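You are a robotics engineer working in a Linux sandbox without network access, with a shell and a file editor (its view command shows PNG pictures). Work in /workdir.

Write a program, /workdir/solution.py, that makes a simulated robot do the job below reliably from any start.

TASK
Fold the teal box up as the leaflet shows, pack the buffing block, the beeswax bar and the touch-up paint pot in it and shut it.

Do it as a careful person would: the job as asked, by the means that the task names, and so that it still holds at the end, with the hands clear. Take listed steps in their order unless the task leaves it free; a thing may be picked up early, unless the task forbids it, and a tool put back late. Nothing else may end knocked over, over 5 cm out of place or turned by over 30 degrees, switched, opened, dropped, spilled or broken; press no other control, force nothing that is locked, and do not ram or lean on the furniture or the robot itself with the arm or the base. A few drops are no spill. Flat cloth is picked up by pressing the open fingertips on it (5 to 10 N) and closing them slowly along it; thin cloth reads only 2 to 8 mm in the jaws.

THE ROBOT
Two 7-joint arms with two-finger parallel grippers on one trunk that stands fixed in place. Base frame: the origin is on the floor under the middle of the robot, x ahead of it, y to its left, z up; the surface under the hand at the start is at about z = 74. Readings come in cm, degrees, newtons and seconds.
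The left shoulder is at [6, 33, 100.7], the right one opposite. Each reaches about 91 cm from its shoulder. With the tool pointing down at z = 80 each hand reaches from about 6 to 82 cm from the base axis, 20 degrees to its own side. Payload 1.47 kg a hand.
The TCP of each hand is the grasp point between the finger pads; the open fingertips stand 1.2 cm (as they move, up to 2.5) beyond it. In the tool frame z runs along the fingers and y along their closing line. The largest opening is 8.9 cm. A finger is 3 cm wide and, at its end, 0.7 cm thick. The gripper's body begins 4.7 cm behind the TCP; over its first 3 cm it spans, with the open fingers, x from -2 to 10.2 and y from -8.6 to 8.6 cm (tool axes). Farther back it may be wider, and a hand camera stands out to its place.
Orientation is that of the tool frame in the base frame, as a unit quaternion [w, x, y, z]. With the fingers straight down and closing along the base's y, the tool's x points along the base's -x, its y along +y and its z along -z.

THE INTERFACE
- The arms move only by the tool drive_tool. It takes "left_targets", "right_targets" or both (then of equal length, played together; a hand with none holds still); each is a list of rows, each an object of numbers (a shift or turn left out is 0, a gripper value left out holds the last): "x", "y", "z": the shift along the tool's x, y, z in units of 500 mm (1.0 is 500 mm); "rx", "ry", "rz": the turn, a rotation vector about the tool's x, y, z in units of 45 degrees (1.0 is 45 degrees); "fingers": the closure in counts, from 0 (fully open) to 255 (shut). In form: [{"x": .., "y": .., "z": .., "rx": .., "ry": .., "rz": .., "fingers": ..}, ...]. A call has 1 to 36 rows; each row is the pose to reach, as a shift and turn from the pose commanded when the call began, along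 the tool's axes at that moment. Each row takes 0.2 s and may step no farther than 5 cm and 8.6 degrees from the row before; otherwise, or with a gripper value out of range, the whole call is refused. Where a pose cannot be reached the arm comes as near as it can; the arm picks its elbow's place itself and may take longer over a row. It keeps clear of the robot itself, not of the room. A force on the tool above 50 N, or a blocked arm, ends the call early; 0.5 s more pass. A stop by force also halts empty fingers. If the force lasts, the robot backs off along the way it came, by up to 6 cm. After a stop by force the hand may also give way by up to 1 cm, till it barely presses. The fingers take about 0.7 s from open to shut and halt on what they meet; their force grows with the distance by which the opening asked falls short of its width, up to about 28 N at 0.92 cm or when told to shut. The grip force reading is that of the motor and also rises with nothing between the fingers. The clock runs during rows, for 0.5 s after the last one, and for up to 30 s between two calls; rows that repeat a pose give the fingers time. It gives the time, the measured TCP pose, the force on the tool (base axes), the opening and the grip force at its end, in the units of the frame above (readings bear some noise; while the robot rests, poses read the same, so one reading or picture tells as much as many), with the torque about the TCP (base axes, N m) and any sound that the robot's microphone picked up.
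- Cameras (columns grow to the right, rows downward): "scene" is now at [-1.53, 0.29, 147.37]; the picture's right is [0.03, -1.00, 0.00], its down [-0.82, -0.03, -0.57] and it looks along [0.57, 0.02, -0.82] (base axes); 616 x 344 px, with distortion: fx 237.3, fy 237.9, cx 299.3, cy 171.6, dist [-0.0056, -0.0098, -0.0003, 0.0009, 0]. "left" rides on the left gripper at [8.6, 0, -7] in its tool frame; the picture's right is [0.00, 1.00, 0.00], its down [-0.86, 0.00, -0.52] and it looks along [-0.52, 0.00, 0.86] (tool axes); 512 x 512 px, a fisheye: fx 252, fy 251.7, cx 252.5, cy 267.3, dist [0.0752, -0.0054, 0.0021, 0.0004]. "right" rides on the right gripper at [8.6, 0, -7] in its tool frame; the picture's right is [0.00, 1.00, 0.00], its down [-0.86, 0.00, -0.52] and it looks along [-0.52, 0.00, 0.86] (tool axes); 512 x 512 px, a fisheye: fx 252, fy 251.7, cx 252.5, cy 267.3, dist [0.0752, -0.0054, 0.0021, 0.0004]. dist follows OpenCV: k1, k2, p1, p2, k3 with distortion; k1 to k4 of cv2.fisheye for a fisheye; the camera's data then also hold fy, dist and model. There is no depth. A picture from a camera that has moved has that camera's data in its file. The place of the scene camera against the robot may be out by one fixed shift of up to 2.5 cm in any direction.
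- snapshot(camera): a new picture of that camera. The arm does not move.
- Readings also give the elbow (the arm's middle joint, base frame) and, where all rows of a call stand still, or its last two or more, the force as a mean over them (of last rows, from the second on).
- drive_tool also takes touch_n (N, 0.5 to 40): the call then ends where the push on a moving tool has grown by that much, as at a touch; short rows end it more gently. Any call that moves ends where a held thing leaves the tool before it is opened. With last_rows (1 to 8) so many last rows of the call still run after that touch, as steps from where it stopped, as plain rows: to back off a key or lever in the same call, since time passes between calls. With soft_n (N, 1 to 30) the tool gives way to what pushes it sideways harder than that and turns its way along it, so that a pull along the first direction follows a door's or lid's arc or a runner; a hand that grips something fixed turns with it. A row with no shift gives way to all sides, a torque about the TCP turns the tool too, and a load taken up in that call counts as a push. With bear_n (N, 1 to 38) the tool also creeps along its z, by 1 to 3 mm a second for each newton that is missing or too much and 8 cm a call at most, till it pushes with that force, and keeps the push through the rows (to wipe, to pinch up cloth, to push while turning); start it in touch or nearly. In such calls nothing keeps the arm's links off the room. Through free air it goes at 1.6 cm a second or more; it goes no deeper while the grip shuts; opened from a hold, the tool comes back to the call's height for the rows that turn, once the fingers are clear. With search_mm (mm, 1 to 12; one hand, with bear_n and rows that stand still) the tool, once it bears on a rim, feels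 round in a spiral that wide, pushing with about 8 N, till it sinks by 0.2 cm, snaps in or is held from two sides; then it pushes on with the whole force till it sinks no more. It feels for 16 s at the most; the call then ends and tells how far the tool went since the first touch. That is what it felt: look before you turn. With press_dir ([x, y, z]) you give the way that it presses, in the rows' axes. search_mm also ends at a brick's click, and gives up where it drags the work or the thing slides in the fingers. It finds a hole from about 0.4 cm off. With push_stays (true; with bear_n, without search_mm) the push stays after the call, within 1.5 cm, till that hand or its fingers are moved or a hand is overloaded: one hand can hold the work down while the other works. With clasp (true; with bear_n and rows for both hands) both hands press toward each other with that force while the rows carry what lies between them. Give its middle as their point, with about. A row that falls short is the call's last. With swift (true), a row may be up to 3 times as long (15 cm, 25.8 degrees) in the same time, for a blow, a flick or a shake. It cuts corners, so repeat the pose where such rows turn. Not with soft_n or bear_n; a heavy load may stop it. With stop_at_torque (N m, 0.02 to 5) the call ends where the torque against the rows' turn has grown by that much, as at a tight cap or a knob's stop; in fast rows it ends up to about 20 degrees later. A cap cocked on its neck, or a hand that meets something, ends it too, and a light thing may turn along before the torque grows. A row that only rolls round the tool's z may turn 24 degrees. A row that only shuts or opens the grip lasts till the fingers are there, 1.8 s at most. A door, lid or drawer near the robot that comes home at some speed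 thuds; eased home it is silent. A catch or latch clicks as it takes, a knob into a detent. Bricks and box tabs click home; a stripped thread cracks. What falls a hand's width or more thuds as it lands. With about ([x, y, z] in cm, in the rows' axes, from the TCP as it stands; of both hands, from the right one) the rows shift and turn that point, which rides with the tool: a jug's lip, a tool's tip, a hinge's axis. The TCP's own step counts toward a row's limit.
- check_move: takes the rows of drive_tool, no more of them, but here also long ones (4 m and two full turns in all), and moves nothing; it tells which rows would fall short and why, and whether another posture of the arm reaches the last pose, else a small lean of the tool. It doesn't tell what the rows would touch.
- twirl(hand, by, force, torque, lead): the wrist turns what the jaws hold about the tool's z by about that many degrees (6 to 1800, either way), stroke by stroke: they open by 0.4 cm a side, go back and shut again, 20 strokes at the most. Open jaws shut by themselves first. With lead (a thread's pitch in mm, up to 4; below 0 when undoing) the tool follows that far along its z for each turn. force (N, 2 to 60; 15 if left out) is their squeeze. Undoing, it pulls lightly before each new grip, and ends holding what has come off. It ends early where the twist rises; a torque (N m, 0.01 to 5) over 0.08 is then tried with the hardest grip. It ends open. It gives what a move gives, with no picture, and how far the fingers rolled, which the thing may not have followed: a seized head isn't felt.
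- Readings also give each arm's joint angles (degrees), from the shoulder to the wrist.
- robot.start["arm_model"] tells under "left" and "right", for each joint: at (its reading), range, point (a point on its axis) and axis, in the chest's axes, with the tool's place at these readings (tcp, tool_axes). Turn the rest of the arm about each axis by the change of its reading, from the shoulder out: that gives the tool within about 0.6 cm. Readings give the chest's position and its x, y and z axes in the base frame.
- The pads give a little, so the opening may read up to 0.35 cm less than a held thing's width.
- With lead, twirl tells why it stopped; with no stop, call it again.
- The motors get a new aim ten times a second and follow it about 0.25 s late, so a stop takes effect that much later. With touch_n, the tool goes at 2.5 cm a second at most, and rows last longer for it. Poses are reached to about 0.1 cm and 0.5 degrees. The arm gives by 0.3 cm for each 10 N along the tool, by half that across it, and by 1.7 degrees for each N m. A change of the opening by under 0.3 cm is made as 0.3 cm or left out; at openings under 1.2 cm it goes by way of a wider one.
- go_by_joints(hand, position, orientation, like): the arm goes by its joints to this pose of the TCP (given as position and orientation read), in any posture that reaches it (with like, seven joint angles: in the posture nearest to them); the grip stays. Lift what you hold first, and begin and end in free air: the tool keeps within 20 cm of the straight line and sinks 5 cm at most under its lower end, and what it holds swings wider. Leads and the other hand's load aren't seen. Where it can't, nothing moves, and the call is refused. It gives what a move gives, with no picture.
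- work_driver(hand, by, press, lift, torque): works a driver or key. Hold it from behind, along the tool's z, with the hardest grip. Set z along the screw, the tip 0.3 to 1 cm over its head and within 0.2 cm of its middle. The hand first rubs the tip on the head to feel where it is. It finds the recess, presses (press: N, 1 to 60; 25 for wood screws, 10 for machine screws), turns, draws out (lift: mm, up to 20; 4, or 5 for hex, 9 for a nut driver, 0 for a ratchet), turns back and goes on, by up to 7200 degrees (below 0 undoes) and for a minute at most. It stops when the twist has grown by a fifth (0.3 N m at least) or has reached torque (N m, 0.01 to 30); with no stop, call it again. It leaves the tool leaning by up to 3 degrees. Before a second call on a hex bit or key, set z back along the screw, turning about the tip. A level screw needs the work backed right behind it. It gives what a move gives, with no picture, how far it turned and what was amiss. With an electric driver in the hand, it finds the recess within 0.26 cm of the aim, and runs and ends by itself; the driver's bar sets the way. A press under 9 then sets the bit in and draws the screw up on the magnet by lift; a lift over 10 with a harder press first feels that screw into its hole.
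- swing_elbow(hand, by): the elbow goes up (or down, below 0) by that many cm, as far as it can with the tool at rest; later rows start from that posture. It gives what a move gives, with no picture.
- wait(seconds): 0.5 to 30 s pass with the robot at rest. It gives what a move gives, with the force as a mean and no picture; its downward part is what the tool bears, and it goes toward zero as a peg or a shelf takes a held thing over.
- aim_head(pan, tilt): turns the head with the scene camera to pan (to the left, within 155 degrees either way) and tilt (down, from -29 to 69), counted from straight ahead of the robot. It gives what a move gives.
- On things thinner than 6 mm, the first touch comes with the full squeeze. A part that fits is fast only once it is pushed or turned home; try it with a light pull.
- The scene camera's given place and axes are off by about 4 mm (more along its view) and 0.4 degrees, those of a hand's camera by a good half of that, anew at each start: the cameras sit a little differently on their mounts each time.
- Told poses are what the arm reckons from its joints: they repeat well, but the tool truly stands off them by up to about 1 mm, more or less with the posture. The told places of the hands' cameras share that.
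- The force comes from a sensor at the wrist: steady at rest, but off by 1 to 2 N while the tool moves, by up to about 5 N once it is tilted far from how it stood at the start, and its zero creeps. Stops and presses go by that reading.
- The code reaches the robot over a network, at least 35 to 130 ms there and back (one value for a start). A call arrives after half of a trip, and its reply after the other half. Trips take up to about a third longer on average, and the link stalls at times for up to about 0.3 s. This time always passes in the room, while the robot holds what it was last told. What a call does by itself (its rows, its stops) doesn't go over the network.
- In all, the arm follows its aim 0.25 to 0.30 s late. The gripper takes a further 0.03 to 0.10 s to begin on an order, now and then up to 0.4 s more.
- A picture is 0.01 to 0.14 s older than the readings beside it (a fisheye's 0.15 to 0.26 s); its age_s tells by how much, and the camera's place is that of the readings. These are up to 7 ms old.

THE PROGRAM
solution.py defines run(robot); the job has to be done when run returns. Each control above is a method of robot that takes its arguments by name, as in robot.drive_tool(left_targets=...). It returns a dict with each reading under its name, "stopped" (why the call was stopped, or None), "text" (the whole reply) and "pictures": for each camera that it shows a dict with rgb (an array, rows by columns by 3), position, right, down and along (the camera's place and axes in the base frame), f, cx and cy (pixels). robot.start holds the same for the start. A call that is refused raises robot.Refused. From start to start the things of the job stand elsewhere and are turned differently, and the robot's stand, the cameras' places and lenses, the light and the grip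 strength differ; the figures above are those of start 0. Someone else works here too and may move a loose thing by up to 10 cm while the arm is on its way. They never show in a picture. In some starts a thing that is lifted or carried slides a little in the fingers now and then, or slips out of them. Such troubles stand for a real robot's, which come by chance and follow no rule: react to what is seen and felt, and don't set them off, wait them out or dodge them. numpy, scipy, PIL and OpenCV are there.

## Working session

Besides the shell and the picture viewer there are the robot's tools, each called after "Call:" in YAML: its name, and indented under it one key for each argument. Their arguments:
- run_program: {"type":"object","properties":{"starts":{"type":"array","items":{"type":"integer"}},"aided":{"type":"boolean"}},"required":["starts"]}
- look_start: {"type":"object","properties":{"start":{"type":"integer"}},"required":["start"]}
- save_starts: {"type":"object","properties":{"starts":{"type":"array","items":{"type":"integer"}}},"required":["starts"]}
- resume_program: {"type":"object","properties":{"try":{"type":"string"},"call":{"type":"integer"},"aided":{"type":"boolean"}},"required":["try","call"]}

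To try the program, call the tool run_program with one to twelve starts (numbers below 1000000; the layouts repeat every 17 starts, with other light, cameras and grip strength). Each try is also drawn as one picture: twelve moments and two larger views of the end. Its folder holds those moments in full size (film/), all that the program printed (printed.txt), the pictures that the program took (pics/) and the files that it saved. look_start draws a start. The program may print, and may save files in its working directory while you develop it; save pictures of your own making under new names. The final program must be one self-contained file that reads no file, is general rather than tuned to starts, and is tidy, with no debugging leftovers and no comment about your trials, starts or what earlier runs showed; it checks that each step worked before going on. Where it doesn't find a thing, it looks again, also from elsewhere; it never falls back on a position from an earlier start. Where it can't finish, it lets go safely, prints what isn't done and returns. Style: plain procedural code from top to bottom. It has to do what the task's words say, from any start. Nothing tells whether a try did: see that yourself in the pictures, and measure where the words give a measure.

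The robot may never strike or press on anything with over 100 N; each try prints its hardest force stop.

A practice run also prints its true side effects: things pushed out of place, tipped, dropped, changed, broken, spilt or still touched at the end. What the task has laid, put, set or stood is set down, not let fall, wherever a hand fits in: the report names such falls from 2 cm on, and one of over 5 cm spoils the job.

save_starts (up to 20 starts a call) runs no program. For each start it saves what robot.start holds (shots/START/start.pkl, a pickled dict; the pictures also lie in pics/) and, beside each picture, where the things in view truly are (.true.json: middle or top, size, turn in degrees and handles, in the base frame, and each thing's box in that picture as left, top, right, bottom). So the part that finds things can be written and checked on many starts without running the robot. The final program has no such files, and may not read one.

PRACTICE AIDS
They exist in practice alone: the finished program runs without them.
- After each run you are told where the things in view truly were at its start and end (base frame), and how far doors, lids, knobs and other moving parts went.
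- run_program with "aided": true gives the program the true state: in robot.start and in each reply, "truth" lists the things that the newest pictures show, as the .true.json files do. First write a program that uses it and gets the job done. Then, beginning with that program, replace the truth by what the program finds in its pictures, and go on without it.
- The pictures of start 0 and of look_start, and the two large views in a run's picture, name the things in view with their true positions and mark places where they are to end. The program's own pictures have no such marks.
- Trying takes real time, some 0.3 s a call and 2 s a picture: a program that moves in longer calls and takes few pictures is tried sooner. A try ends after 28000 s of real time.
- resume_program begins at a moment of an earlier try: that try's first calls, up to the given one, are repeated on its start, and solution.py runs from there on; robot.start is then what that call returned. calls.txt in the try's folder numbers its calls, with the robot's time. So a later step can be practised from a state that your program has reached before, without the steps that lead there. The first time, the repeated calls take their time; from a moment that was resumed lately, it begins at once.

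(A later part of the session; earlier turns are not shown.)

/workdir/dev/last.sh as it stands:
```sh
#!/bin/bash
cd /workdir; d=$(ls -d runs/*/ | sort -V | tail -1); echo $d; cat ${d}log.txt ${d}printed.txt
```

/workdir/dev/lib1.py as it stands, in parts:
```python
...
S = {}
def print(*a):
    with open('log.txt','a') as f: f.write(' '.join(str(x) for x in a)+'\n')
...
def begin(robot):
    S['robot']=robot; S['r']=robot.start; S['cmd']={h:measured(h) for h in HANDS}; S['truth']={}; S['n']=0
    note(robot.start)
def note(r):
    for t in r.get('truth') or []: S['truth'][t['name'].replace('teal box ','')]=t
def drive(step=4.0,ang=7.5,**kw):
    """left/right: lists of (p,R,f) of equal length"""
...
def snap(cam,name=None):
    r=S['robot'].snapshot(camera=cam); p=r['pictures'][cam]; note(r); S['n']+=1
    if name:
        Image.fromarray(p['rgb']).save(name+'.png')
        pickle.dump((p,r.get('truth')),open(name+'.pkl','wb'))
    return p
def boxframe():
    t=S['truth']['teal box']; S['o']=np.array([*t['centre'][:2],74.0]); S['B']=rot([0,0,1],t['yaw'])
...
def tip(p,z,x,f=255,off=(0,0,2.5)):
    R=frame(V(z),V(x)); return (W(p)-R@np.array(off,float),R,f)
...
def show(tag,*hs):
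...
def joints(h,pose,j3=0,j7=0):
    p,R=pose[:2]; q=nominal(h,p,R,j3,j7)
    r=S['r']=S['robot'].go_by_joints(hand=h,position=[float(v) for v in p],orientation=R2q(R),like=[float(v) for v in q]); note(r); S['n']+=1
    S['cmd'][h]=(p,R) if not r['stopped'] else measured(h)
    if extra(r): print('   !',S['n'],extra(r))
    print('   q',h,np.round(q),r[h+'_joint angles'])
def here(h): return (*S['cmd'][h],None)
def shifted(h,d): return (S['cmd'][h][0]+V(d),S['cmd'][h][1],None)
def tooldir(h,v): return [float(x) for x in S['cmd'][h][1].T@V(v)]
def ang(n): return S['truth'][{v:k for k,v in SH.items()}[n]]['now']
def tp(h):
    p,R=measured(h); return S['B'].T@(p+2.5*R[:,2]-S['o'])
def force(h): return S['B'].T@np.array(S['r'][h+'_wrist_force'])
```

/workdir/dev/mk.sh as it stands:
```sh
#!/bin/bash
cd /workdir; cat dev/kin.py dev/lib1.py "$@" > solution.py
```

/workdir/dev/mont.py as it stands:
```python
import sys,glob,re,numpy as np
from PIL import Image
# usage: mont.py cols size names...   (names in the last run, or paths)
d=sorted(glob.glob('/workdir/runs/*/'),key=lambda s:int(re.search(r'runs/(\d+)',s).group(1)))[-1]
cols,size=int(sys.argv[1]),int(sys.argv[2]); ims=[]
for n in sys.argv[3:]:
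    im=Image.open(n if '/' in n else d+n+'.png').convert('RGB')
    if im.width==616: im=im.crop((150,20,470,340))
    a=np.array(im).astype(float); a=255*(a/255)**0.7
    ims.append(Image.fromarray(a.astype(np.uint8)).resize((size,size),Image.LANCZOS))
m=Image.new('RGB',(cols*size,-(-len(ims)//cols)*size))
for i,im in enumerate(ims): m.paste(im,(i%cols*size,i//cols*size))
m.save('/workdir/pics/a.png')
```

Call:
run_program:
  starts: [10]
  aided: true

```text
start 10: the program ran to its end; ended at 100 s after 68 calls; force stops 0; side effects: care box is still touched; picture: runs/009_start10/film.png
truly, at the start (base frame, cm): teal box middle [42.3, 11.4, 74.1], turned -94.0 degrees; buffing block middle [59.4, -12.2, 75.9], turned 97.0 degrees; teal box inside top [42.5, 11.4, 74.3], turned -94.0 degrees; beeswax bar middle [51.5, -13.9, 75.9], turned 108.0 degrees; touch-up paint pot middle [43.7, -15.5, 76.1], turned 102.0 degrees; teal box left back ear middle [52.8, 21.8, 74.1], turned to 0.0 degrees (shut 90.0, open 0.0); teal box left side middle [43.1, 22.4, 74.1], turned to 0.0 degrees (shut 90.0, open 0.0); teal box back wall middle [52.1, 10.7, 74.1], turned to -0.0 degrees (shut 90.0, open 0.0); teal box left lid wing middle [62.4, 20.1, 74.1], turned to 0.0 degrees (shut 90.0, open 0.0); teal box left front ear middle [33.1, 23.1, 74.1], turned to -0.0 degrees (shut 90.0, open 0.0); teal box lid middle [61.4, 10.1, 74.1], turned to 0.0 degrees (shut 90.0, open 0.0); teal box front wall middle [32.5, 12.1, 74.1], turned to -0.0 degrees (shut 90.0, open 0.0); small goods board middle [51.5, -13.9, 74.4], turned 102.0 degrees; teal box wall top middle [29.8, 12.2, 74.1], turned to -0.0 degrees (shut 90.0, open 0.0); teal box right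 back ear middle [51.3, -0.3, 74.1], turned to 0.0 degrees (shut 90.0, open 0.0); teal box right side middle [41.6, 0.4, 74.1], turned to 0.0 degrees (shut 90.0, open 0.0)
truly, at the end (base frame, cm): teal box middle [42.7, 11.4, 74.1], turned -94.0 degrees; buffing block middle [59.4, -12.2, 75.9], turned 97.0 degrees; teal box inside top [42.8, 11.4, 74.3], turned -94.0 degrees; beeswax bar middle [51.5, -13.9, 75.9], turned 108.0 degrees; touch-up paint pot middle [43.7, -15.5, 76.1], turned 102.0 degrees; teal box left side middle [43.4, 22.4, 74.2], turned to 0.2 degrees (shut 90.0, open 0.0); teal box right side middle [41.9, 0.3, 74.2], turned to -0.0 degrees (shut 90.0, open 0.0); teal box left back ear middle [53.2, 21.7, 74.2], turned to 0.1 degrees (shut 90.0, open 0.0); teal box right front ear middle [31.9, 1.0, 74.2], turned to 0.2 degrees (shut 90.0, open 0.0); teal box left front ear middle [33.4, 23.1, 74.2], turned to 0.0 degrees (shut 90.0, open 0.0); teal box right back ear middle [51.7, -0.3, 74.2], turned to 0.5 degrees (shut 90.0, open 0.0); teal box front wall middle [32.9, 12.1, 74.2], turned to 0.0 degrees (shut 90.0, open 0.0); teal box back wall middle [52.5, 10.7, 74.1], turned to 0.1 degrees (shut 90.0, open 0.0); teal box wall top middle [30.1, 12.2, 74.2], turned to -0.0 degrees (shut 90.0, open 0.0); small goods board middle [51.5, -13.9, 74.4], turned 102.0 degrees; teal box inner wall middle [27.4, 12.4, 74.2], turned to -0.0 degrees (shut 90.0, open 0.0)
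truly, parts that move: teal box left back ear turns from 90 (shut) to 0 (open) degrees: 0 at the start, 0 to 0.1 on the way, 0.1 at the end; teal box left side turns from 90 (shut) to 0 (open) degrees: 0 at the start, 0 to 0.2 on the way, 0.2 at the end; teal box back wall turns from 90 (shut) to 0 (open) degrees: -0 at the start, -0 to 0.1 on the way, 0.1 at the end; teal box left lid wing turns from 90 (shut) to 0 (open) degrees: 0 at the start, 0 to 0 on the way, 0 at the end; teal box left front ear turns from 90 (shut) to 0 (open) degrees: -0 at the start, -0 to -0 on the way, 0 at the end; teal box lid turns from 90 (shut) to 0 (open) degrees: 0 at the start, 0 to 0 on the way, -0 at the end; teal box front wall turns from 90 (shut) to 0 (open) degrees: -0 at the start, -0 to -0 on the way, 0 at the end; teal box wall top turns from 90 (shut) to 0 (open) degrees: -0 at the start, -0 to -0 on the way, -0 at the end
```

```bash
cd /workdir; dev/last.sh
```

```text
runs/009_start10/
   q left [  3. -11.  -0. 141.  33.  56.  69.] [3.2, -11.4, -0.4, 141.1, 32.6, 55.6, 68.7]
   q right [ 39.   0.  -0. 126.   0.  54. 133.] [31.7, 0.2, 7.3, 125.7, -0.1, 54.1, 133.2]
  5 hold        box=-0.0,0.1,0.1,-94,t0 l:tip=[-5.98  0.    0.81] F=[-0.01 -9.82 26.5 ] o=0.0
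side 0.15
  z0 -0.05995005294387567 [15.64  0.   -0.02] [ 0.01 -0.2   0.  ]
  edge [14.89 -0.05  0.01] [0.39 0.13 0.1 ]
   0 -0.0 [14.88 -0.02  0.01] [ 4.01 -1.42  1.1 ]
   1 -0.0 [14.87 -0.    0.01] [ 4.   -1.32  1.2 ]
   2 0.7 [14.86  0.02  0.06] [ 2.56 -0.82 -0.6 ]
   4 2.1 [14.86  0.01  0.19] [ 3.67 -0.95 -0.9 ]
   6 4.1 [14.83  0.04  0.34] [ 3.58  0.35 -1.4 ]
   9 0.9 [14.73 -0.03  0.74] [ 0.01 -0.1   0.  ]
  rest 0.9
  flat -0.0
side 0.3
  z0 -0.049995004251385915 [15.67 -0.   -0.04] [ 0.01 -0.2  -0.1 ]
  edge [14.87 -0.04 -0.02] [ 0.21 -0.19  0.  ]
   0 -0.0 [14.86  0.02 -0.04] [ 5.27 -2.24  2.  ]
   1 -0.0 [14.86  0.01 -0.07] [ 4.37 -0.8   0.  ]
   2 0.9 [14.87  0.03  0.03] [ 4.06 -0.72 -0.6 ]
   4 2.7 [14.85  0.04  0.19] [ 3.84 -0.43 -1.  ]
   6 4.4 [14.84  0.03  0.32] [ 3.75 -0.54 -1.3 ]
   9 6.1 [14.81  0.07  0.56] [ 3.83 -0.23 -1.3 ]
   12 0.6 [14.42  0.09  1.05] [ 0.11 -0.09 -0.2 ]
  rest 0.6
  flat -0.0
back 0.15
  z0 -0.03997498076020633 [14.95  0.04 -0.03] [0.1  0.01 0.1 ]
  edge [13.74  0.1   0.22] [-0.03  0.4   1.9 ]
   0 -0.1 [13.73  0.07  0.15] [2.89 0.3  7.2 ]
   1 -0.1 [13.72  0.07  0.16] [3.09 0.22 6.6 ]
   2 -0.1 [13.72  0.07  0.18] [2.25 0.86 4.7 ]
   4 -0.1 [13.71  0.05  0.21] [1.13 1.08 2.5 ]
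   6 -0.0 [13.65 -0.11  0.21] [0.59 0.14 0.6 ]
   9 -0.0 [13.61 -0.13  0.52] [ 0.11 -0.19 -0.1 ]
  rest -0.0
  flat -0.0
back 0.3
  z0 -0.04993495049733098 [14.83  0.    0.03] [0.1  0.01 0.  ]
  edge [13.74  0.08  0.21] [-0.04  0.6   1.9 ]
   0 -0.1 [13.75  0.1   0.15] [4.4  0.21 8.2 ]
   1 -0.1 [13.74  0.09  0.16] [4.16 0.69 7.7 ]
   2 -0.1 [13.73  0.1   0.19] [3.34 1.04 5.7 ]
   4 -0.1 [13.66  0.02  0.21] [1.82 1.23 3.3 ]
   6 -0.0 [13.56 -0.06  0.3 ] [0.1  0.01 0.2 ]
  rest -0.0
  flat -0.0
corner 0.2
  z0 -0.0598999351579863 [15.82  0.01 -0.03] [0.19 0.11 0.  ]
  edge [14.73  0.08  0.2 ] [-1.05 -0.78  3.2 ]
   0 -0.1 [14.72  0.09  0.19] [ 2.64 -0.42  7.2 ]
   1 -0.1 [14.72  0.09  0.19] [ 2.63 -0.32  7.1 ]
   2 -0.1 [14.72  0.09  0.2 ] [2.4  0.07 5.6 ]
   4 -0.0 [14.7   0.05  0.22] [0.33 1.03 2.1 ]
  rest -0.0
  flat -0.0
```

```bash
cd /workdir; cat > dev/e.py <<'EOF'
def run(robot):
    begin(robot); boxframe()
    D=[0,0,-1]; HL=[0.5,0,-1]
    joints('left',tip([-10,0,15],HL,[-1,0,0]))
    joints('right',tip([16,0,15],D,[1,0,0]))
    drive(left=[tip([-6,0,1.5],HL,[-1,0,0])])
    drive(left=[tip([-6,0,-0.5],HL,[-1,0,0])],touch_n=3,step=0.2)
    drive(left=[here('left')]*4,bear_n=25,press_dir=tooldir('left',D),push_stays=True); show('hold','left')
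    for name,z,x,w,push in [('side',D,[1,0,0],1.5,0.8),('side',D,[1,0,0],1.5,0.55)]:
        print(name,push)
        T=lambda a,b:tip([a+w,0,b],z,x)
        drive(right=[T(14.2,3),T(14.2,0.6)])
        drive(right=[T(14.2,-0.5)],touch_n=2,step=0.2); z0=tp('right')[2]
        drive(right=[T(14.2,z0+0.06)]); print('  z0',z0,tp('right'),force('right'))
        drive(right=[T(13,z0+0.06)],touch_n=4,step=0.1); x0=tp('right')[0]-w; print('  edge',tp('right'),force('right'))
        for a in (0,2,4,6,9,12,16,20,25):
            t=np.radians(a)
            drive(right=[T(x0-push-4.8*(1-np.cos(t)),z0+0.06+4.8*np.sin(t))]); print('  ',a,ang('RS'),tp('right'),force('right'))
            if a>1 and force('right')[0]<0.5: break
        drive(right=[shifted('right',[2,0,0])]); print('  rest',ang('RS'))
        if ang('RS')>8: break
        drive(right=[T(15,4),T(11,4),T(11,0.25)])
        drive(right=[T(11,3)]); print('  flat',ang('RS'))
    if ang('RS')>8:
        drive(right=[T(14,0.3)])
        for xx,zz in [(12.5,0.5),(12,1),(11,1.5),(10,2),(9,2.5),(8.5,3),(8,3.5),(7.4,3.7),(6.8,3.7)]:
            drive(right=[T(xx,zz)]); a=ang('RS'); f=force('right')
            drive(right=[T(xx+2.5,zz)]); show(f'{a} {f}')
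EOF
dev/mk.sh dev/e.py
```

```text
(no output)
```

Call:
run_program:
  starts: [10]
  aided: true

```text
start 10: the program ran to its end; ended at 52 s after 37 calls; force stops 0; side effects: care box is still touched; picture: runs/010_start10/film.png
truly, at the start (base frame, cm): teal box middle [42.3, 11.4, 74.1], turned -94.0 degrees; buffing block middle [59.4, -12.2, 75.9], turned 97.0 degrees; teal box inside top [42.5, 11.4, 74.3], turned -94.0 degrees; beeswax bar middle [51.5, -13.9, 75.9], turned 108.0 degrees; touch-up paint pot middle [43.7, -15.5, 76.1], turned 102.0 degrees; teal box left back ear middle [52.8, 21.8, 74.1], turned to 0.0 degrees (shut 90.0, open 0.0); teal box left side middle [43.1, 22.4, 74.1], turned to 0.0 degrees (shut 90.0, open 0.0); teal box back wall middle [52.1, 10.7, 74.1], turned to -0.0 degrees (shut 90.0, open 0.0); teal box left lid wing middle [62.4, 20.1, 74.1], turned to 0.0 degrees (shut 90.0, open 0.0); teal box left front ear middle [33.1, 23.1, 74.1], turned to -0.0 degrees (shut 90.0, open 0.0); teal box lid middle [61.4, 10.1, 74.1], turned to 0.0 degrees (shut 90.0, open 0.0); teal box front wall middle [32.5, 12.1, 74.1], turned to -0.0 degrees (shut 90.0, open 0.0); small goods board middle [51.5, -13.9, 74.4], turned 102.0 degrees; teal box wall top middle [29.8, 12.2, 74.1], turned to -0.0 degrees (shut 90.0, open 0.0); teal box right back ear middle [51.3, -0.3, 74.1], turned to 0.0 degrees (shut 90.0, open 0.0); teal box right side middle [41.6, 0.4, 74.1], turned to 0.0 degrees (shut 90.0, open 0.0)
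truly, at the end (base frame, cm): teal box middle [42.7, 11.6, 74.1], turned -94.0 degrees; buffing block middle [59.4, -12.2, 75.9], turned 97.0 degrees; teal box inside top [42.9, 11.6, 74.3], turned -94.0 degrees; beeswax bar middle [51.5, -13.9, 75.9], turned 108.0 degrees; touch-up paint pot middle [43.7, -15.5, 76.1], turned 102.0 degrees; teal box left side middle [43.5, 22.7, 74.2], turned to 1.6 degrees (shut 90.0, open 0.0); teal box right side middle [41.9, 0.6, 74.2], turned to -0.0 degrees (shut 90.0, open 0.0); teal box left back ear middle [53.2, 21.9, 74.2], turned to 0.1 degrees (shut 90.0, open 0.0); teal box left front ear middle [33.5, 23.3, 74.2], turned to 0.0 degrees (shut 90.0, open 0.0); teal box right front ear middle [32.0, 1.3, 74.2], turned to -0.1 degrees (shut 90.0, open 0.0); teal box right back ear middle [51.7, -0.1, 74.2], turned to 0.1 degrees (shut 90.0, open 0.0); teal box front wall middle [32.9, 12.3, 74.2], turned to 0.2 degrees (shut 90.0, open 0.0); teal box back wall middle [52.5, 10.9, 74.2], turned to 0.3 degrees (shut 90.0, open 0.0); teal box wall top middle [30.2, 12.5, 74.2], turned to -0.0 degrees (shut 90.0, open 0.0); small goods board middle [51.5, -13.9, 74.4], turned 102.0 degrees; teal box inner wall middle [27.5, 12.7, 74.2], turned to -0.0 degrees (shut 90.0, open 0.0)
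truly, parts that move: teal box left back ear turns from 90 (shut) to 0 (open) degrees: 0 at the start, 0 to 0.1 on the way, 0.1 at the end; teal box left side turns from 90 (shut) to 0 (open) degrees: 0 at the start, 0 to 2.4 on the way, 1.6 at the end; teal box back wall turns from 90 (shut) to 0 (open) degrees: -0 at the start, -0 to 1 on the way, 0.3 at the end; teal box left lid wing turns from 90 (shut) to 0 (open) degrees: 0 at the start, 0 to 0 on the way, 0 at the end; teal box left front ear turns from 90 (shut) to 0 (open) degrees: -0 at the start, -0 to 0.1 on the way, 0 at the end; teal box lid turns from 90 (shut) to 0 (open) degrees: 0 at the start, 0 to 0 on the way, -0 at the end; teal box front wall turns from 90 (shut) to 0 (open) degrees: -0 at the start, -0 to 0.3 on the way, 0.2 at the end; teal box wall top turns from 90 (shut) to 0 (open) degrees: -0 at the start, -0 to -0 on the way, -0 at the end
```

```bash
cd /workdir; dev/last.sh
```

```text
runs/010_start10/
   q left [  3. -11.  -0. 141.  33.  56.  69.] [3.2, -11.4, -0.4, 141.1, 32.6, 55.6, 68.7]
   q right [ 39.   0.  -0. 126.   0.  54. 133.] [29.7, 0.3, 9.2, 125.6, 0.0, 54.3, 132.9]
  5 hold        box=-0.0,0.1,0.1,-94,t0 l:tip=[-6.    0.02  0.85] F=[ 0.09 -9.92 26.8 ] o=0.0
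side 0.8
  z0 -0.03998999586829654 [15.67  0.03 -0.02] [ 0.01 -0.1   0.  ]
  edge [14.89 -0.07  0.  ] [ 0.59  0.14 -0.1 ]
   0 -0.1 [14.74  0.12 -0.03] [11.52 -1.3   4.3 ]
   2 -0.0 [14.73  0.12 -0.02] [10.51  0.23  0.4 ]
   4 1.9 [14.7   0.09  0.14] [ 9.98  0.7  -0.5 ]
   6 4.0 [14.69  0.13  0.31] [ 9.97  0.8  -0.4 ]
   9 6.2 [14.66  0.1   0.49] [ 9.34  1.25 -1.1 ]
   12 8.5 [14.62  0.09  0.74] [ 9.14  1.14 -1.4 ]
   16 9.0 [14.62  0.09  1.1 ] [ 9.36  0.95 -1.4 ]
   20 10.5 [14.56  0.08  1.36] [11.07  0.87 -0.9 ]
   25 12.3 [14.48  0.1   1.74] [11.92  0.13 -1.  ]
  rest -0.0
  flat -0.0
side 0.55
  z0 -0.05998999486736522 [15.71 -0.04 -0.03] [ 0.   0.  -0.2]
  edge [14.67  0.01 -0.03] [ 0.89  0.16 -0.1 ]
   0 -0.1 [14.66 -0.   -0.05] [ 8.72 -1.4   3.1 ]
   2 0.1 [14.65 -0.   -0.03] [ 7.75 -0.46 -0.2 ]
   4 1.5 [14.66  0.03  0.11] [ 7.74 -0.36 -0.3 ]
   6 3.5 [14.66  0.01  0.28] [ 9.05 -0.37 -0.8 ]
   9 6.3 [14.61  0.    0.51] [ 8.64 -0.3  -1.3 ]
   12 7.0 [14.58  0.04  0.76] [ 8.42 -0.01 -1.2 ]
   16 7.6 [14.55  0.01  1.1 ] [ 8.12  1.37 -1.1 ]
   20 9.3 [14.5   0.03  1.33] [ 9.62  0.07 -1.4 ]
   25 10.8 [14.46  0.01  1.73] [10.82  0.06 -1.2 ]
  rest -0.0
  flat -0.0
```

```bash
cd /workdir; sed -i 's/tip(\[-6,0,/tip([0,0,/g; s/HL=\[0.5,0,-1\]/HL=[0.6,0,-1]/; s/for a in (0,2,4,6,9,12,16,20,25)/for a in (0,4,9,16,20,25,30,35,40)/; s/1.5,0.8),/1.5,0.6),/' dev/e.py; dev/mk.sh dev/e.py
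```

```text
(no output)
```

Call:
run_program:
  starts: [10]
  aided: true

```text
start 10: the program ran to its end; ended at 48 s after 30 calls; force stops 0; side effects: care box is still touched; picture: runs/011_start10/film.png
truly, at the start (base frame, cm): teal box middle [42.3, 11.4, 74.1], turned -94.0 degrees; buffing block middle [59.4, -12.2, 75.9], turned 97.0 degrees; teal box inside top [42.5, 11.4, 74.3], turned -94.0 degrees; beeswax bar middle [51.5, -13.9, 75.9], turned 108.0 degrees; touch-up paint pot middle [43.7, -15.5, 76.1], turned 102.0 degrees; teal box left back ear middle [52.8, 21.8, 74.1], turned to 0.0 degrees (shut 90.0, open 0.0); teal box left side middle [43.1, 22.4, 74.1], turned to 0.0 degrees (shut 90.0, open 0.0); teal box back wall middle [52.1, 10.7, 74.1], turned to -0.0 degrees (shut 90.0, open 0.0); teal box left lid wing middle [62.4, 20.1, 74.1], turned to 0.0 degrees (shut 90.0, open 0.0); teal box left front ear middle [33.1, 23.1, 74.1], turned to -0.0 degrees (shut 90.0, open 0.0); teal box lid middle [61.4, 10.1, 74.1], turned to 0.0 degrees (shut 90.0, open 0.0); teal box front wall middle [32.5, 12.1, 74.1], turned to -0.0 degrees (shut 90.0, open 0.0); small goods board middle [51.5, -13.9, 74.4], turned 102.0 degrees; teal box wall top middle [29.8, 12.2, 74.1], turned to -0.0 degrees (shut 90.0, open 0.0); teal box right back ear middle [51.3, -0.3, 74.1], turned to 0.0 degrees (shut 90.0, open 0.0); teal box right side middle [41.6, 0.4, 74.1], turned to 0.0 degrees (shut 90.0, open 0.0)
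truly, at the end (base frame, cm): teal box middle [42.6, 11.4, 74.1], turned -94.0 degrees; buffing block middle [59.4, -12.2, 75.9], turned 97.0 degrees; teal box inside top [42.7, 11.4, 74.3], turned -94.0 degrees; beeswax bar middle [51.5, -13.9, 75.9], turned 108.0 degrees; touch-up paint pot middle [43.7, -15.5, 76.1], turned 102.0 degrees; teal box right side middle [41.8, 0.4, 74.1], turned to 0.0 degrees (shut 90.0, open 0.0); teal box left side middle [43.3, 22.5, 74.2], turned to 0.1 degrees (shut 90.0, open 0.0); teal box front wall middle [32.8, 12.1, 74.2], turned to 0.0 degrees (shut 90.0, open 0.0); teal box back wall middle [52.4, 10.8, 74.1], turned to 0.1 degrees (shut 90.0, open 0.0); teal box right front ear middle [31.9, 1.1, 74.2], turned to 0.0 degrees (shut 90.0, open 0.0); teal box right back ear middle [51.6, -0.2, 74.2], turned to 0.1 degrees (shut 90.0, open 0.0); teal box wall top middle [30.0, 12.3, 74.2], turned to -0.0 degrees (shut 90.0, open 0.0); teal box left back ear middle [53.0, 21.8, 74.2], turned to 0.1 degrees (shut 90.0, open 0.0); teal box left front ear middle [33.3, 23.1, 74.2], turned to 0.0 degrees (shut 90.0, open 0.0); teal box inner wall middle [27.3, 12.4, 74.2], turned to -0.0 degrees (shut 90.0, open 0.0); small goods board middle [51.5, -13.9, 74.4], turned 102.0 degrees
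truly, parts that move: teal box left back ear turns from 90 (shut) to 0 (open) degrees: 0 at the start, 0 to 0.1 on the way, 0.1 at the end; teal box left side turns from 90 (shut) to 0 (open) degrees: 0 at the start, 0 to 0.1 on the way, 0.1 at the end; teal box back wall turns from 90 (shut) to 0 (open) degrees: -0 at the start, -0 to 0.1 on the way, 0.1 at the end; teal box left lid wing turns from 90 (shut) to 0 (open) degrees: 0 at the start, 0 to 0 on the way, 0 at the end; teal box left front ear turns from 90 (shut) to 0 (open) degrees: -0 at the start, -0 to -0 on the way, 0 at the end; teal box lid turns from 90 (shut) to 0 (open) degrees: 0 at the start, 0 to 0 on the way, -0 at the end; teal box front wall turns from 90 (shut) to 0 (open) degrees: -0 at the start, -0 to -0 on the way, 0 at the end; teal box wall top turns from 90 (shut) to 0 (open) degrees: -0 at the start, -0 to -0 on the way, -0 at the end
```

```bash
cd /workdir; dev/last.sh
```

```text
runs/011_start10/
   q left [  0. -10.   0. 141.  37.  58.  63.] [0.4, -10.3, -0.2, 141.0, 37.2, 57.7, 63.5]
   q right [ 39.   0.  -0. 126.   0.  54. 133.] [27.9, 0.3, 10.9, 125.5, 0.1, 54.3, 132.8]
  5 hold        box=0.0,0.0,0.1,-94,t0 l:tip=[-0.03 -0.02  0.95] F=[-1.25 -9.41 26.4 ] o=0.0
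side 0.6
  z0 -0.039994997929142066 [15.66 -0.07 -0.02] [ 0.01 -0.2   0.1 ]
  edge [14.88 -0.07 -0.01] [0.8  0.06 0.  ]
   0 0.0 [14.83  0.05 -0.04] [10.08 -2.2   3.3 ]
   4 2.4 [14.82  0.05  0.15] [ 8.59  0.5  -0.9 ]
   9 7.0 [14.8   0.04  0.53] [ 8.14 -0.33 -1.6 ]
   16 12.5 [14.7   0.05  0.99] [ 8.82  1.42 -2.2 ]
   20 0.0 [14.    0.1   1.62] [ 0.   0.  -0.1]
  rest 0.0
  flat 0.0
side 0.55
  z0 -0.039949969931939215 [15.74 -0.02 -0.02] [-0.1  -0.01  0.1 ]
  edge [14.8  -0.06  0.03] [ 0.88  0.36 -0.1 ]
   0 0.0 [14.8  -0.04 -0.05] [ 9.68 -3.63  4.8 ]
   4 0.8 [14.8   0.03  0.02] [ 7.74 -1.76 -0.4 ]
   9 5.6 [14.78  0.02  0.42] [ 8.67 -0.7  -1.3 ]
   16 11.7 [14.7   0.03  0.94] [ 8.4   0.29 -2.1 ]
   20 15.0 [14.64  0.01  1.21] [ 9.29  0.45 -2.3 ]
   25 0.0 [13.83  0.05  2.03] [-0.3  -0.02  0.4 ]
  rest 0.0
  flat 0.0
```

```bash
cd /workdir
cat > dev/e.py <<'EOF'
def run(robot):
    begin(robot); boxframe()
    D=[0,0,-1]; w=1.45; Y=2
    TR=lambda a,b:tip([a+w,Y,b],D,[1,0,0]); TL=lambda a,b:tip([-a-w,Y,b],D,[-1,0,0])
    joints('left',TL(16,15)); joints('right',TR(16,15))
    drive(left=[TL(14.2,3),TL(14.2,0.6)],right=[TR(14.2,3),TR(14.2,0.6)])
    drive(right=[TR(14.2,-0.5)],touch_n=2,step=0.2); zr=tp('right')[2]+0.06
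    drive(left=[TL(14.2,-0.5)],touch_n=2,step=0.2); zl=tp('left')[2]+0.06
    def both(*pts,**kw):
        drive(left=[TL(a,b+zl) for a,b in pts],right=[TR(a,b+zr) for a,b in pts],**kw); show(f'{pts[-1]}','left','right')
    both((14.2,0))
    both((13.45,0),step=0.2)
    both((13.0,0),step=0.2)
    for a,b in [(12.9,0.5),(12.6,0.8),(12.3,1.0),(12.0,1.3),(11.6,1.6),(11.2,1.8),(10.6,1.8),(10,1.8),(9.4,1.8),(8.8,1.8)]:
        both((a,b),step=0.2)
    snap('scene','s0'); snap('right','r0')
    both((12,1.8))
    if ang('RS')>20:
        for a in (8.0,7.4,6.8,6.2,5.6):
            both((11,3.2),(a,3.2),step=1)
            both((11,3.2),step=1)
    snap('scene','s1'); snap('right','r1')
EOF
dev/mk.sh dev/e.py
```

```text
(no output)
```

Call:
run_program:
  starts: [10]
  aided: true

```text
start 10: the program ran to its end; ended at 38 s after 23 calls; force stops 1, the hardest at 52 N; side effects: none; picture: runs/012_start10/film.png
truly, at the start (base frame, cm): teal box middle [42.3, 11.4, 74.1], turned -94.0 degrees; buffing block middle [59.4, -12.2, 75.9], turned 97.0 degrees; teal box inside top [42.5, 11.4, 74.3], turned -94.0 degrees; beeswax bar middle [51.5, -13.9, 75.9], turned 108.0 degrees; touch-up paint pot middle [43.7, -15.5, 76.1], turned 102.0 degrees; teal box left back ear middle [52.8, 21.8, 74.1], turned to 0.0 degrees (shut 90.0, open 0.0); teal box left side middle [43.1, 22.4, 74.1], turned to 0.0 degrees (shut 90.0, open 0.0); teal box back wall middle [52.1, 10.7, 74.1], turned to -0.0 degrees (shut 90.0, open 0.0); teal box left lid wing middle [62.4, 20.1, 74.1], turned to 0.0 degrees (shut 90.0, open 0.0); teal box left front ear middle [33.1, 23.1, 74.1], turned to -0.0 degrees (shut 90.0, open 0.0); teal box lid middle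 [61.4, 10.1, 74.1], turned to 0.0 degrees (shut 90.0, open 0.0); teal box front wall middle [32.5, 12.1, 74.1], turned to -0.0 degrees (shut 90.0, open 0.0); small goods board middle [51.5, -13.9, 74.4], turned 102.0 degrees; teal box wall top middle [29.8, 12.2, 74.1], turned to -0.0 degrees (shut 90.0, open 0.0); teal box right back ear middle [51.3, -0.3, 74.1], turned to 0.0 degrees (shut 90.0, open 0.0); teal box right side middle [41.6, 0.4, 74.1], turned to 0.0 degrees (shut 90.0, open 0.0)
truly, at the end (base frame, cm): teal box middle [42.5, 11.6, 74.2], turned -94.0 degrees; buffing block middle [59.4, -12.2, 75.9], turned 97.0 degrees; teal box inside top [42.7, 11.5, 74.3], turned -94.0 degrees; beeswax bar middle [51.5, -13.9, 75.9], turned 108.0 degrees; touch-up paint pot middle [43.7, -15.5, 76.1], turned 102.0 degrees; teal box left side middle [43.3, 22.6, 74.6], turned to 11.2 degrees (shut 90.0, open 0.0); teal box right side middle [41.7, 0.5, 74.2], turned to 1.1 degrees (shut 90.0, open 0.0); teal box left back ear middle [53.0, 21.8, 74.6], turned to 0.0 degrees (shut 90.0, open 0.0); teal box right back ear middle [51.5, -0.2, 74.2], turned to 0.0 degrees (shut 90.0, open 0.0); teal box left front ear middle [33.3, 23.2, 74.6], turned to 0.0 degrees (shut 90.0, open 0.0); teal box right front ear middle [31.8, 1.2, 74.2], turned to 0.0 degrees (shut 90.0, open 0.0); small goods board middle [51.5, -13.9, 74.4], turned 102.0 degrees; teal box back wall middle [52.3, 10.9, 74.2], turned to 0.0 degrees (shut 90.0, open 0.0); teal box front wall middle [32.7, 12.3, 74.2], turned to -0.0 degrees (shut 90.0, open 0.0); teal box right lid wing middle [61.2, 0.2, 74.2], turned to 0.0 degrees (shut 90.0, open 0.0); teal box left lid wing middle [62.6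, 20.2, 74.2], turned to 0.0 degrees (shut 90.0, open 0.0)
truly, parts that move: teal box left back ear turns from 90 (shut) to 0 (open) degrees: 0 at the start, 0 to 0 on the way, 0 at the end; teal box left side turns from 90 (shut) to 0 (open) degrees: 0 at the start, 0 to 29.3 on the way, 11.2 at the end; teal box back wall turns from 90 (shut) to 0 (open) degrees: -0 at the start, -0.8 to 0.1 on the way, 0 at the end; teal box left lid wing turns from 90 (shut) to 0 (open) degrees: 0 at the start, 0 to 0 on the way, 0 at the end; teal box left front ear turns from 90 (shut) to 0 (open) degrees: -0 at the start, -0 to -0 on the way, 0 at the end; teal box lid turns from 90 (shut) to 0 (open) degrees: 0 at the start, 0 to 0 on the way, 0 at the end; teal box front wall turns from 90 (shut) to 0 (open) degrees: -0 at the start, -0 to -0 on the way, -0 at the end; teal box wall top turns from 90 (shut) to 0 (open) degrees: -0 at the start, -0 to -0 on the way, -0 at the end
```

```bash
cd /workdir; dev/last.sh
```

```text
runs/012_start10/
   q left [  6. -10.   0. 137.   0.  53.  92.] [5.5, -10.0, 0.8, 136.8, 0.0, 53.3, 92.3]
   q right [ 36.   1.  -0. 125.   0.  54. 130.] [26.9, 1.3, 9.1, 124.3, -0.4, 54.6, 130.2]
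  6 (14.2, 0)   box=0.0,0.0,0.1,-94,t0 l:tip=[-15.67   1.98  -0.04] F=[ 0.21 -0.09  0.2 ] o=0.0 r:tip=[15.62  1.99  0.06] F=[ 0.01 -0.1   0.1 ] o=0.0
  7 (13.45, 0)  box=0.0,0.0,0.1,-94,t0 l:tip=[-14.92   2.01   0.05] F=[-0.29 -0.22  0.1 ] o=0.0 r:tip=[14.89  1.97 -0.01] F=[ 0.9  -0.04  0.4 ] o=0.0
  8 (13.0, 0)   box=0.1,0.0,0.1,-94,t0 l:tip=[-14.88   1.97   0.03] F=[-7.6  -1.63  3.  ] o=0.0 r:tip=[14.93  2.02 -0.03] F=[ 7.05 -0.41  3.1 ] o=0.0
  9 (12.9, 0.5) BW=-1 box=0.1,0.1,0.5,-94,t0 l:tip=[-14.81   1.99   0.39] F=[-8.71 -0.11 -0.4 ] o=0.0 r:tip=[14.99  2.04  0.24] F=[ 8.93 -0.08 -0.2 ] o=0.0
 10 (12.6, 0.8) RS=1 BW=-1 box=0.1,0.1,0.7,-94,t0 l:tip=[-14.82   1.98   0.72] F=[-12.93  -0.    -0.2 ] o=0.0 r:tip=[14.95  2.09  0.52] F=[13.25 -0.28 -0.5 ] o=0.0
 11 (12.3, 1.0) LS=4 RS=4 BW=-0 box=0.2,0.1,0.5,-94,t0 l:tip=[-14.76   1.99   0.87] F=[-17.15   0.1   -0.2 ] o=0.0 r:tip=[15.    2.11  0.6 ] F=[17.47 -0.38 -0.4 ] o=0.0
 12 (12.0, 1.3) LS=15 RS=11 box=0.1,0.1,0.1,-94,t0 l:tip=[-14.6    2.03   1.31] F=[-20.21  -0.51   0.9 ] o=0.0 r:tip=[14.86  2.08  0.88] F=[19.95 -0.01  0.2 ] o=0.0
 13 (11.6, 1.6) LS=20 RS=13 box=0.1,0.1,0.1,-94,t0 l:tip=[-14.5    2.04   1.64] F=[-25.96  -1.51   4.3 ] o=0.0 r:tip=[14.86  2.08  1.06] F=[25.78 -0.3   1.6 ] o=0.0
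 14 (11.2, 1.8) LS=25 RS=15 box=0.1,0.1,0.1,-94,t0 l:tip=[-14.32   2.02   2.08] F=[-29.19  -2.54   8.8 ] o=0.0 r:tip=[14.79  2.11  1.24] F=[30.88 -1.55  3.2 ] o=0.0
 15 (10.6, 1.8) LS=29 RS=14 box=0.1,0.2,0.1,-94,t0 l:tip=[-14.17   2.04   2.39] F=[-38.38  -5.99  16.3 ] o=0.0 r:tip=[14.8   2.12  1.19] F=[40.14 -3.51  6.1 ] o=0.0
   ! 16 stopped in row 3 (left hand): the force on the tool passed its limit at 52 N (the readings are from after the stop); the commanded pose is now the measured one
 16 (10, 1.8)  LS=11 RS=1 box=-0.2,0.2,0.2,-94,t0 l:tip=[-13.98   2.08   2.47] F=[ 0.09  0.21 -0.2 ] o=0.0 r:tip=[14.74  2.14  1.  ] F=[-0.55 -0.74 -0.4 ] o=0.0
 17 (9.4, 1.8) LS=11 RS=1 box=-0.2,0.2,0.2,-94,t0 l:tip=[-10.9    2.06   1.88] F=[-0.01  0.1  -0.1 ] o=0.0 r:tip=[10.88  2.1   1.74] F=[ 0.11 -0.19  0.2 ] o=0.0
 18 (8.8, 1.8) LS=11 RS=1 box=-0.2,0.2,0.2,-94,t0 l:tip=[-10.35   2.1    1.89] F=[ 0.   0.  -0.1] o=0.0 r:tip=[10.35  2.07  1.75] F=[ 0.11 -0.19 -0.1 ] o=0.0
 21 (12, 1.8)  LS=11 RS=1 box=-0.2,0.2,0.2,-94,t0 l:tip=[-13.53   2.     1.9 ] F=[ 0.22 -0.29  0.3 ] o=0.0 r:tip=[13.47  2.03  1.78] F=[ 0.13 -0.39  0.  ] o=0.0
```

```bash
cd /workdir; python3 - <<'EOF'
s=open('dev/e.py').read()
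s=s.replace("[(12.9,0.5),(12.6,0.8),(12.3,1.0),(12.0,1.3),(11.6,1.6),(11.2,1.8),(10.6,1.8),(10,1.8),(9.4,1.8),(8.8,1.8)]","[(12.7,0.6),(12.3,1.0),(12.05,1.4),(12.05,1.9),(11.9,2.5),(11.4,3.1),(10.6,3.3),(9.6,3.3),(8.7,3.3)]")
s=s.replace("both((12,1.8))","both((12,3.2))")
open('dev/e.py','w').write(s)
EOF
dev/mk.sh dev/e.py
```

```text
(no output)
```

Call:
run_program:
  starts: [10]
  aided: true

```text
start 10: the program ran to its end; ended at 52 s after 32 calls; force stops 0; side effects: care box right side is still touched; picture: runs/013_start10/film.png
truly, at the start (base frame, cm): teal box middle [42.3, 11.4, 74.1], turned -94.0 degrees; buffing block middle [59.4, -12.2, 75.9], turned 97.0 degrees; teal box inside top [42.5, 11.4, 74.3], turned -94.0 degrees; beeswax bar middle [51.5, -13.9, 75.9], turned 108.0 degrees; touch-up paint pot middle [43.7, -15.5, 76.1], turned 102.0 degrees; teal box left back ear middle [52.8, 21.8, 74.1], turned to 0.0 degrees (shut 90.0, open 0.0); teal box left side middle [43.1, 22.4, 74.1], turned to 0.0 degrees (shut 90.0, open 0.0); teal box back wall middle [52.1, 10.7, 74.1], turned to -0.0 degrees (shut 90.0, open 0.0); teal box left lid wing middle [62.4, 20.1, 74.1], turned to 0.0 degrees (shut 90.0, open 0.0); teal box left front ear middle [33.1, 23.1, 74.1], turned to -0.0 degrees (shut 90.0, open 0.0); teal box lid middle [61.4, 10.1, 74.1], turned to 0.0 degrees (shut 90.0, open 0.0); teal box front wall middle [32.5, 12.1, 74.1], turned to -0.0 degrees (shut 90.0, open 0.0); small goods board middle [51.5, -13.9, 74.4], turned 102.0 degrees; teal box wall top middle [29.8, 12.2, 74.1], turned to -0.0 degrees (shut 90.0, open 0.0); teal box right back ear middle [51.3, -0.3, 74.1], turned to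 0.0 degrees (shut 90.0, open 0.0); teal box right side middle [41.6, 0.4, 74.1], turned to 0.0 degrees (shut 90.0, open 0.0)
truly, at the end (base frame, cm): teal box middle [41.4, 5.9, 74.1], turned -86.0 degrees; buffing block middle [59.4, -12.2, 75.9], turned 97.0 degrees; teal box inside top [41.6, 5.9, 74.3], turned -86.0 degrees; beeswax bar middle [51.5, -13.9, 75.9], turned 108.0 degrees; touch-up paint pot middle [43.7, -15.5, 76.1], turned 102.0 degrees; teal box right side middle [41.9, -1.1, 75.9], turned to 132.3 degrees (shut 90.0, open 0.0); teal box right back ear middle [51.6, -0.5, 75.9], turned to -0.1 degrees (shut 90.0, open 0.0); teal box left side middle [40.8, 15.4, 76.4], turned to 68.8 degrees (shut 90.0, open 0.0); teal box left back ear middle [50.5, 16.0, 76.4], turned to -0.0 degrees (shut 90.0, open 0.0); teal box back wall middle [51.2, 6.6, 74.1], turned to 0.0 degrees (shut 90.0, open 0.0); teal box right front ear middle [31.9, -1.8, 75.9], turned to -0.1 degrees (shut 90.0, open 0.0); teal box front wall middle [31.6, 5.3, 74.2], turned to 0.0 degrees (shut 90.0, open 0.0); small goods board middle [51.5, -13.9, 74.4], turned 102.0 degrees; teal box wall top middle [28.9, 5.1, 74.2], turned to -0.0 degrees (shut 90.0, open 0.0); teal box left front ear middle [30.8, 14.7, 76.4], turned to -0.0 degrees (shut 90.0, open 0.0); teal box left lid wing middle [60.1, 17.2, 74.2], turned to 0.0 degrees (shut 90.0, open 0.0)
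truly, parts that move: teal box left back ear turns from 90 (shut) to 0 (open) degrees: 0 at the start, 0 to 0 on the way, -0 at the end; teal box left side turns from 90 (shut) to 0 (open) degrees: 0 at the start, 0 to 132.7 on the way, 68.8 at the end; teal box back wall turns from 90 (shut) to 0 (open) degrees: -0 at the start, -0.6 to 0.3 on the way, 0 at the end; teal box left lid wing turns from 90 (shut) to 0 (open) degrees: 0 at the start, 0 to 0 on the way, 0 at the end; teal box left front ear turns from 90 (shut) to 0 (open) degrees: -0 at the start, -0 to -0 on the way, -0 at the end; teal box lid turns from 90 (shut) to 0 (open) degrees: 0 at the start, 0 to 0 on the way, 0 at the end; teal box front wall turns from 90 (shut) to 0 (open) degrees: -0 at the start, -0 to -0 on the way, 0 at the end; teal box wall top turns from 90 (shut) to 0 (open) degrees: -0 at the start, -0 to -0 on the way, -0 at the end
```

```bash
cd /workdir; dev/last.sh
```

```text
runs/013_start10/
   q left [  6. -10.   0. 137.   0.  53.  92.] [6.6, -10.1, -0.4, 136.9, -0.1, 53.0, 92.4]
   q right [ 36.   1.  -0. 125.   0.  54. 130.] [28.3, 1.3, 7.7, 124.4, -0.3, 54.4, 129.9]
  6 (14.2, 0)   box=0.0,0.0,0.1,-94,t0 l:tip=[-15.62   2.    -0.06] F=[0.1  0.01 0.  ] o=0.0 r:tip=[15.64  2.02  0.04] F=[ 0.01 -0.1   0.3 ] o=0.0
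  7 (13.45, 0)  box=0.0,0.0,0.2,-94,t0 l:tip=[-14.92   1.96  -0.02] F=[-0.3  -0.02  0.  ] o=0.0 r:tip=[14.87  2.   -0.02] F=[ 0.61 -0.16  0.1 ] o=0.0
  8 (13.0, 0)   box=0.1,0.1,0.1,-94,t0 l:tip=[-14.87   1.98   0.02] F=[-7.09 -0.4   0.7 ] o=0.0 r:tip=[14.91  2.01 -0.02] F=[ 7.07 -0.81  3.1 ] o=0.0
  9 (12.7, 0.6) LS=1 RS=1 BW=-1 box=0.2,0.0,0.5,-94,t0 l:tip=[-14.74   1.88   0.5 ] F=[-12.03  -0.04  -0.4 ] o=0.0 r:tip=[15.03  2.03  0.28] F=[12.25 -0.25 -0.4 ] o=0.0
 10 (12.3, 1.0) LS=6 RS=5 box=0.2,0.1,0.4,-93,t0 l:tip=[-14.69   1.9    0.89] F=[-16.93  -0.18  -0.2 ] o=0.0 r:tip=[15.01  2.11  0.57] F=[17.15 -0.1  -0.4 ] o=0.0
 11 (12.05, 1.4) LS=16 RS=11 box=0.2,0.1,0.2,-94,t0 l:tip=[-14.57   1.93   1.31] F=[-19.15   0.06   0.6 ] o=0.0 r:tip=[14.91  2.07  0.9 ] F=[19.67 -0.33  0.1 ] o=0.0
 12 (12.05, 1.9) LS=23 RS=18 box=0.1,0.1,0.1,-94,t0 l:tip=[-14.4    1.95   1.89] F=[-16.06   0.28   1.8 ] o=0.0 r:tip=[14.76  2.04  1.48] F=[17.24  0.    0.5 ] o=0.0
 13 (11.9, 2.5) LS=32 RS=29 box=0.1,0.1,0.1,-94,t0 l:tip=[-14.08   1.95   2.56] F=[-14.37  -0.9    3.8 ] o=0.0 r:tip=[14.37  2.08  2.32] F=[15.62 -1.11  3.4 ] o=0.0
 14 (11.4, 3.1) LS=44 RS=42 box=0.1,0.1,0.1,-94,t0 l:tip=[-13.49   1.99   3.34] F=[-13.27  -2.33   7.1 ] o=0.0 r:tip=[13.73  2.11  3.2 ] F=[16.46 -3.16  9.  ] o=0.0
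 15 (10.6, 3.3) LS=55 RS=59 box=0.1,0.2,0.1,-94,t0 l:tip=[-12.82   2.02   3.93] F=[-15.22  -5.98  15.  ] o=0.0 r:tip=[12.63  2.15  4.1 ] F=[16.44 -5.67 19.8 ] o=0.0
 16 (9.6, 3.3) LS=73 RS=84 box=0.1,0.2,0.1,-94,t0 l:tip=[-11.5    2.11   4.55] F=[-12.54  -9.9   27.9 ] o=0.0 r:tip=[10.74  2.2   4.74] F=[ 6.16 -6.39 23.4 ] o=0.0
 17 (8.7, 3.3) LS=91 RS=98 box=0.1,0.2,0.1,-94,t0 l:tip=[-9.99  2.17  4.78] F=[ -3.   -11.54  31.1 ] o=0.0 r:tip=[9.52 2.21 4.76] F=[ 0.74 -3.46 19.9 ] o=0.0
 20 (12, 3.2)  LS=44 RS=45 box=0.1,0.2,0.1,-94,t0 l:tip=[-13.49   2.13   3.35] F=[-3.52  0.15  3.7 ] o=0.0 r:tip=[13.55  2.16  3.42] F=[5.04 1.05 4.7 ] o=0.0
 21 (8.0, 3.2) LS=104 RS=108 box=0.1,0.2,0.1,-94,t0 l:tip=[-8.93  2.16  4.68] F=[  3.46 -10.78  29.1 ] o=0.0 r:tip=[8.73 2.19 4.6 ] F=[-2.06 -3.45 17.6 ] o=0.0
 22 (11, 3.2)  LS=54 RS=57 box=0.1,0.2,0.1,-94,t0 l:tip=[-12.84   2.15   3.9 ] F=[-9.48 -3.47 13.1 ] o=0.0 r:tip=[12.74  2.2   4.02] F=[12.28 -3.65 17.7 ] o=0.0
 23 (7.4, 3.2) LS=113 RS=115 box=0.1,0.3,0.1,-94,t0 l:tip=[-8.19  2.23  4.45] F=[ 5.89 -6.81 23.2 ] o=0.0 r:tip=[8.15 2.19 4.39] F=[-3.5  -1.55 14.9 ] o=0.0
 24 (11, 3.2)  LS=54 RS=58 box=0.1,0.3,0.1,-94,t0 l:tip=[-12.82   2.19   3.92] F=[-9.2  -3.15 13.3 ] o=0.0 r:tip=[12.69  2.19  4.04] F=[10.85 -3.25 16.7 ] o=0.0
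 25 (6.8, 3.2) LS=120 RS=122 box=0.1,0.3,0.1,-94,t0 l:tip=[-7.64  2.26  4.2 ] F=[ 7.03 -4.42 18.1 ] o=0.0 r:tip=[7.62 2.21 4.15] F=[-3.22  0.18 10.9 ] o=0.0
 26 (11, 3.2)  LS=55 RS=58 box=0.1,0.3,0.1,-94,t0 l:tip=[-12.79   2.23   3.95] F=[-9.44 -2.66 14.  ] o=0.0 r:tip=[12.73  2.22  4.05] F=[10.97 -3.44 17.4 ] o=0.0
 27 (6.2, 3.2) LS=127 RS=128 box=0.1,0.3,0.1,-94,t0 l:tip=[-7.19  2.28  3.92] F=[ 4.69 -1.08 11.5 ] o=0.0 r:tip=[7.24 2.22 3.91] F=[-2.45  0.63  7.7 ] o=0.0
 28 (11, 3.2)  LS=56 RS=58 box=0.1,0.3,0.1,-94,t0 l:tip=[-12.8    2.28   3.91] F=[-9.4  -1.76 14.  ] o=0.0 r:tip=[12.72  2.25  4.04] F=[11.81 -4.09 18.5 ] o=0.0
 29 (5.6, 3.2) LS=133 RS=134 box=0.1,0.3,0.1,-94,t0 l:tip=[-6.86  2.31  3.68] F=[1.63 2.52 5.8 ] o=0.0 r:tip=[6.83 2.21 3.58] F=[-0.5   1.47  4.1 ] o=0.0
 30 (11, 3.2)  LS=69 RS=132 box=5.5,-0.5,0.1,-86,t0 l:tip=[-12.51   1.95   3.15] F=[ 0.21 -0.09  0.1 ] o=0.0 r:tip=[12.06  2.1   3.69] F=[-2.37 -0.47  5.7 ] o=0.0
```

```bash
cd /workdir
cat > dev/e.py <<'EOF'
def run(robot):
    begin(robot); boxframe()
    D=[0,0,-1]; w=1.45; Y=2
    TR=lambda a,b:tip([a+w,Y,b],D,[1,0,0]); TL=lambda a,b:tip([-a-w,Y,b],D,[-1,0,0])
    joints('left',TL(16,15)); joints('right',TR(16,15))
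    drive(left=[TL(14.2,3),TL(14.2,0.6)],right=[TR(14.2,3),TR(14.2,0.6)])
    drive(right=[TR(14.2,-0.5)],touch_n=2,step=0.2); zr=tp('right')[2]+0.06
    drive(left=[TL(14.2,-0.5)],touch_n=2,step=0.2); zl=tp('left')[2]+0.06
    def both(*pts,**kw):
        drive(left=[TL(a,b+zl) for a,b in pts],right=[TR(a,b+zr) for a,b in pts],**kw); show(f'{np.array(pts[-1])}','left','right')
    arc=lambda t,r=4.15:(8.65+r*np.cos(np.radians(t)),r*np.sin(np.radians(t)))
    both((14.2,0),(13.0,0),step=0.2)
    both((12.7,0.6),(12.3,1.0),(12.05,1.4),(12.05,1.9),(11.9,2.5),arc(50),arc(60),step=0.3)
    both((11.2,5.5))
    def wait(t):
        S['r']=robot.wait(seconds=t); note(S['r']); show(f'wait {t}','right')
    wait(10)
    both((14,5.5),(14,0.6),(12,0.6),(10.5,1.5),(9.5,2),(8.8,2.5),step=1)
    both((12,2.5))
    both((8.8,2.5),step=1)
    wait(10); wait(20)
    both((12,2.5))
    wait(10)
    for a in (8.2,7.7,7.2,6.7,6.2):
        both((11,3.2),(a,3.2),step=1)
        both((11,3.2),step=1)
EOF
dev/mk.sh dev/e.py
```

```text
(no output)
```

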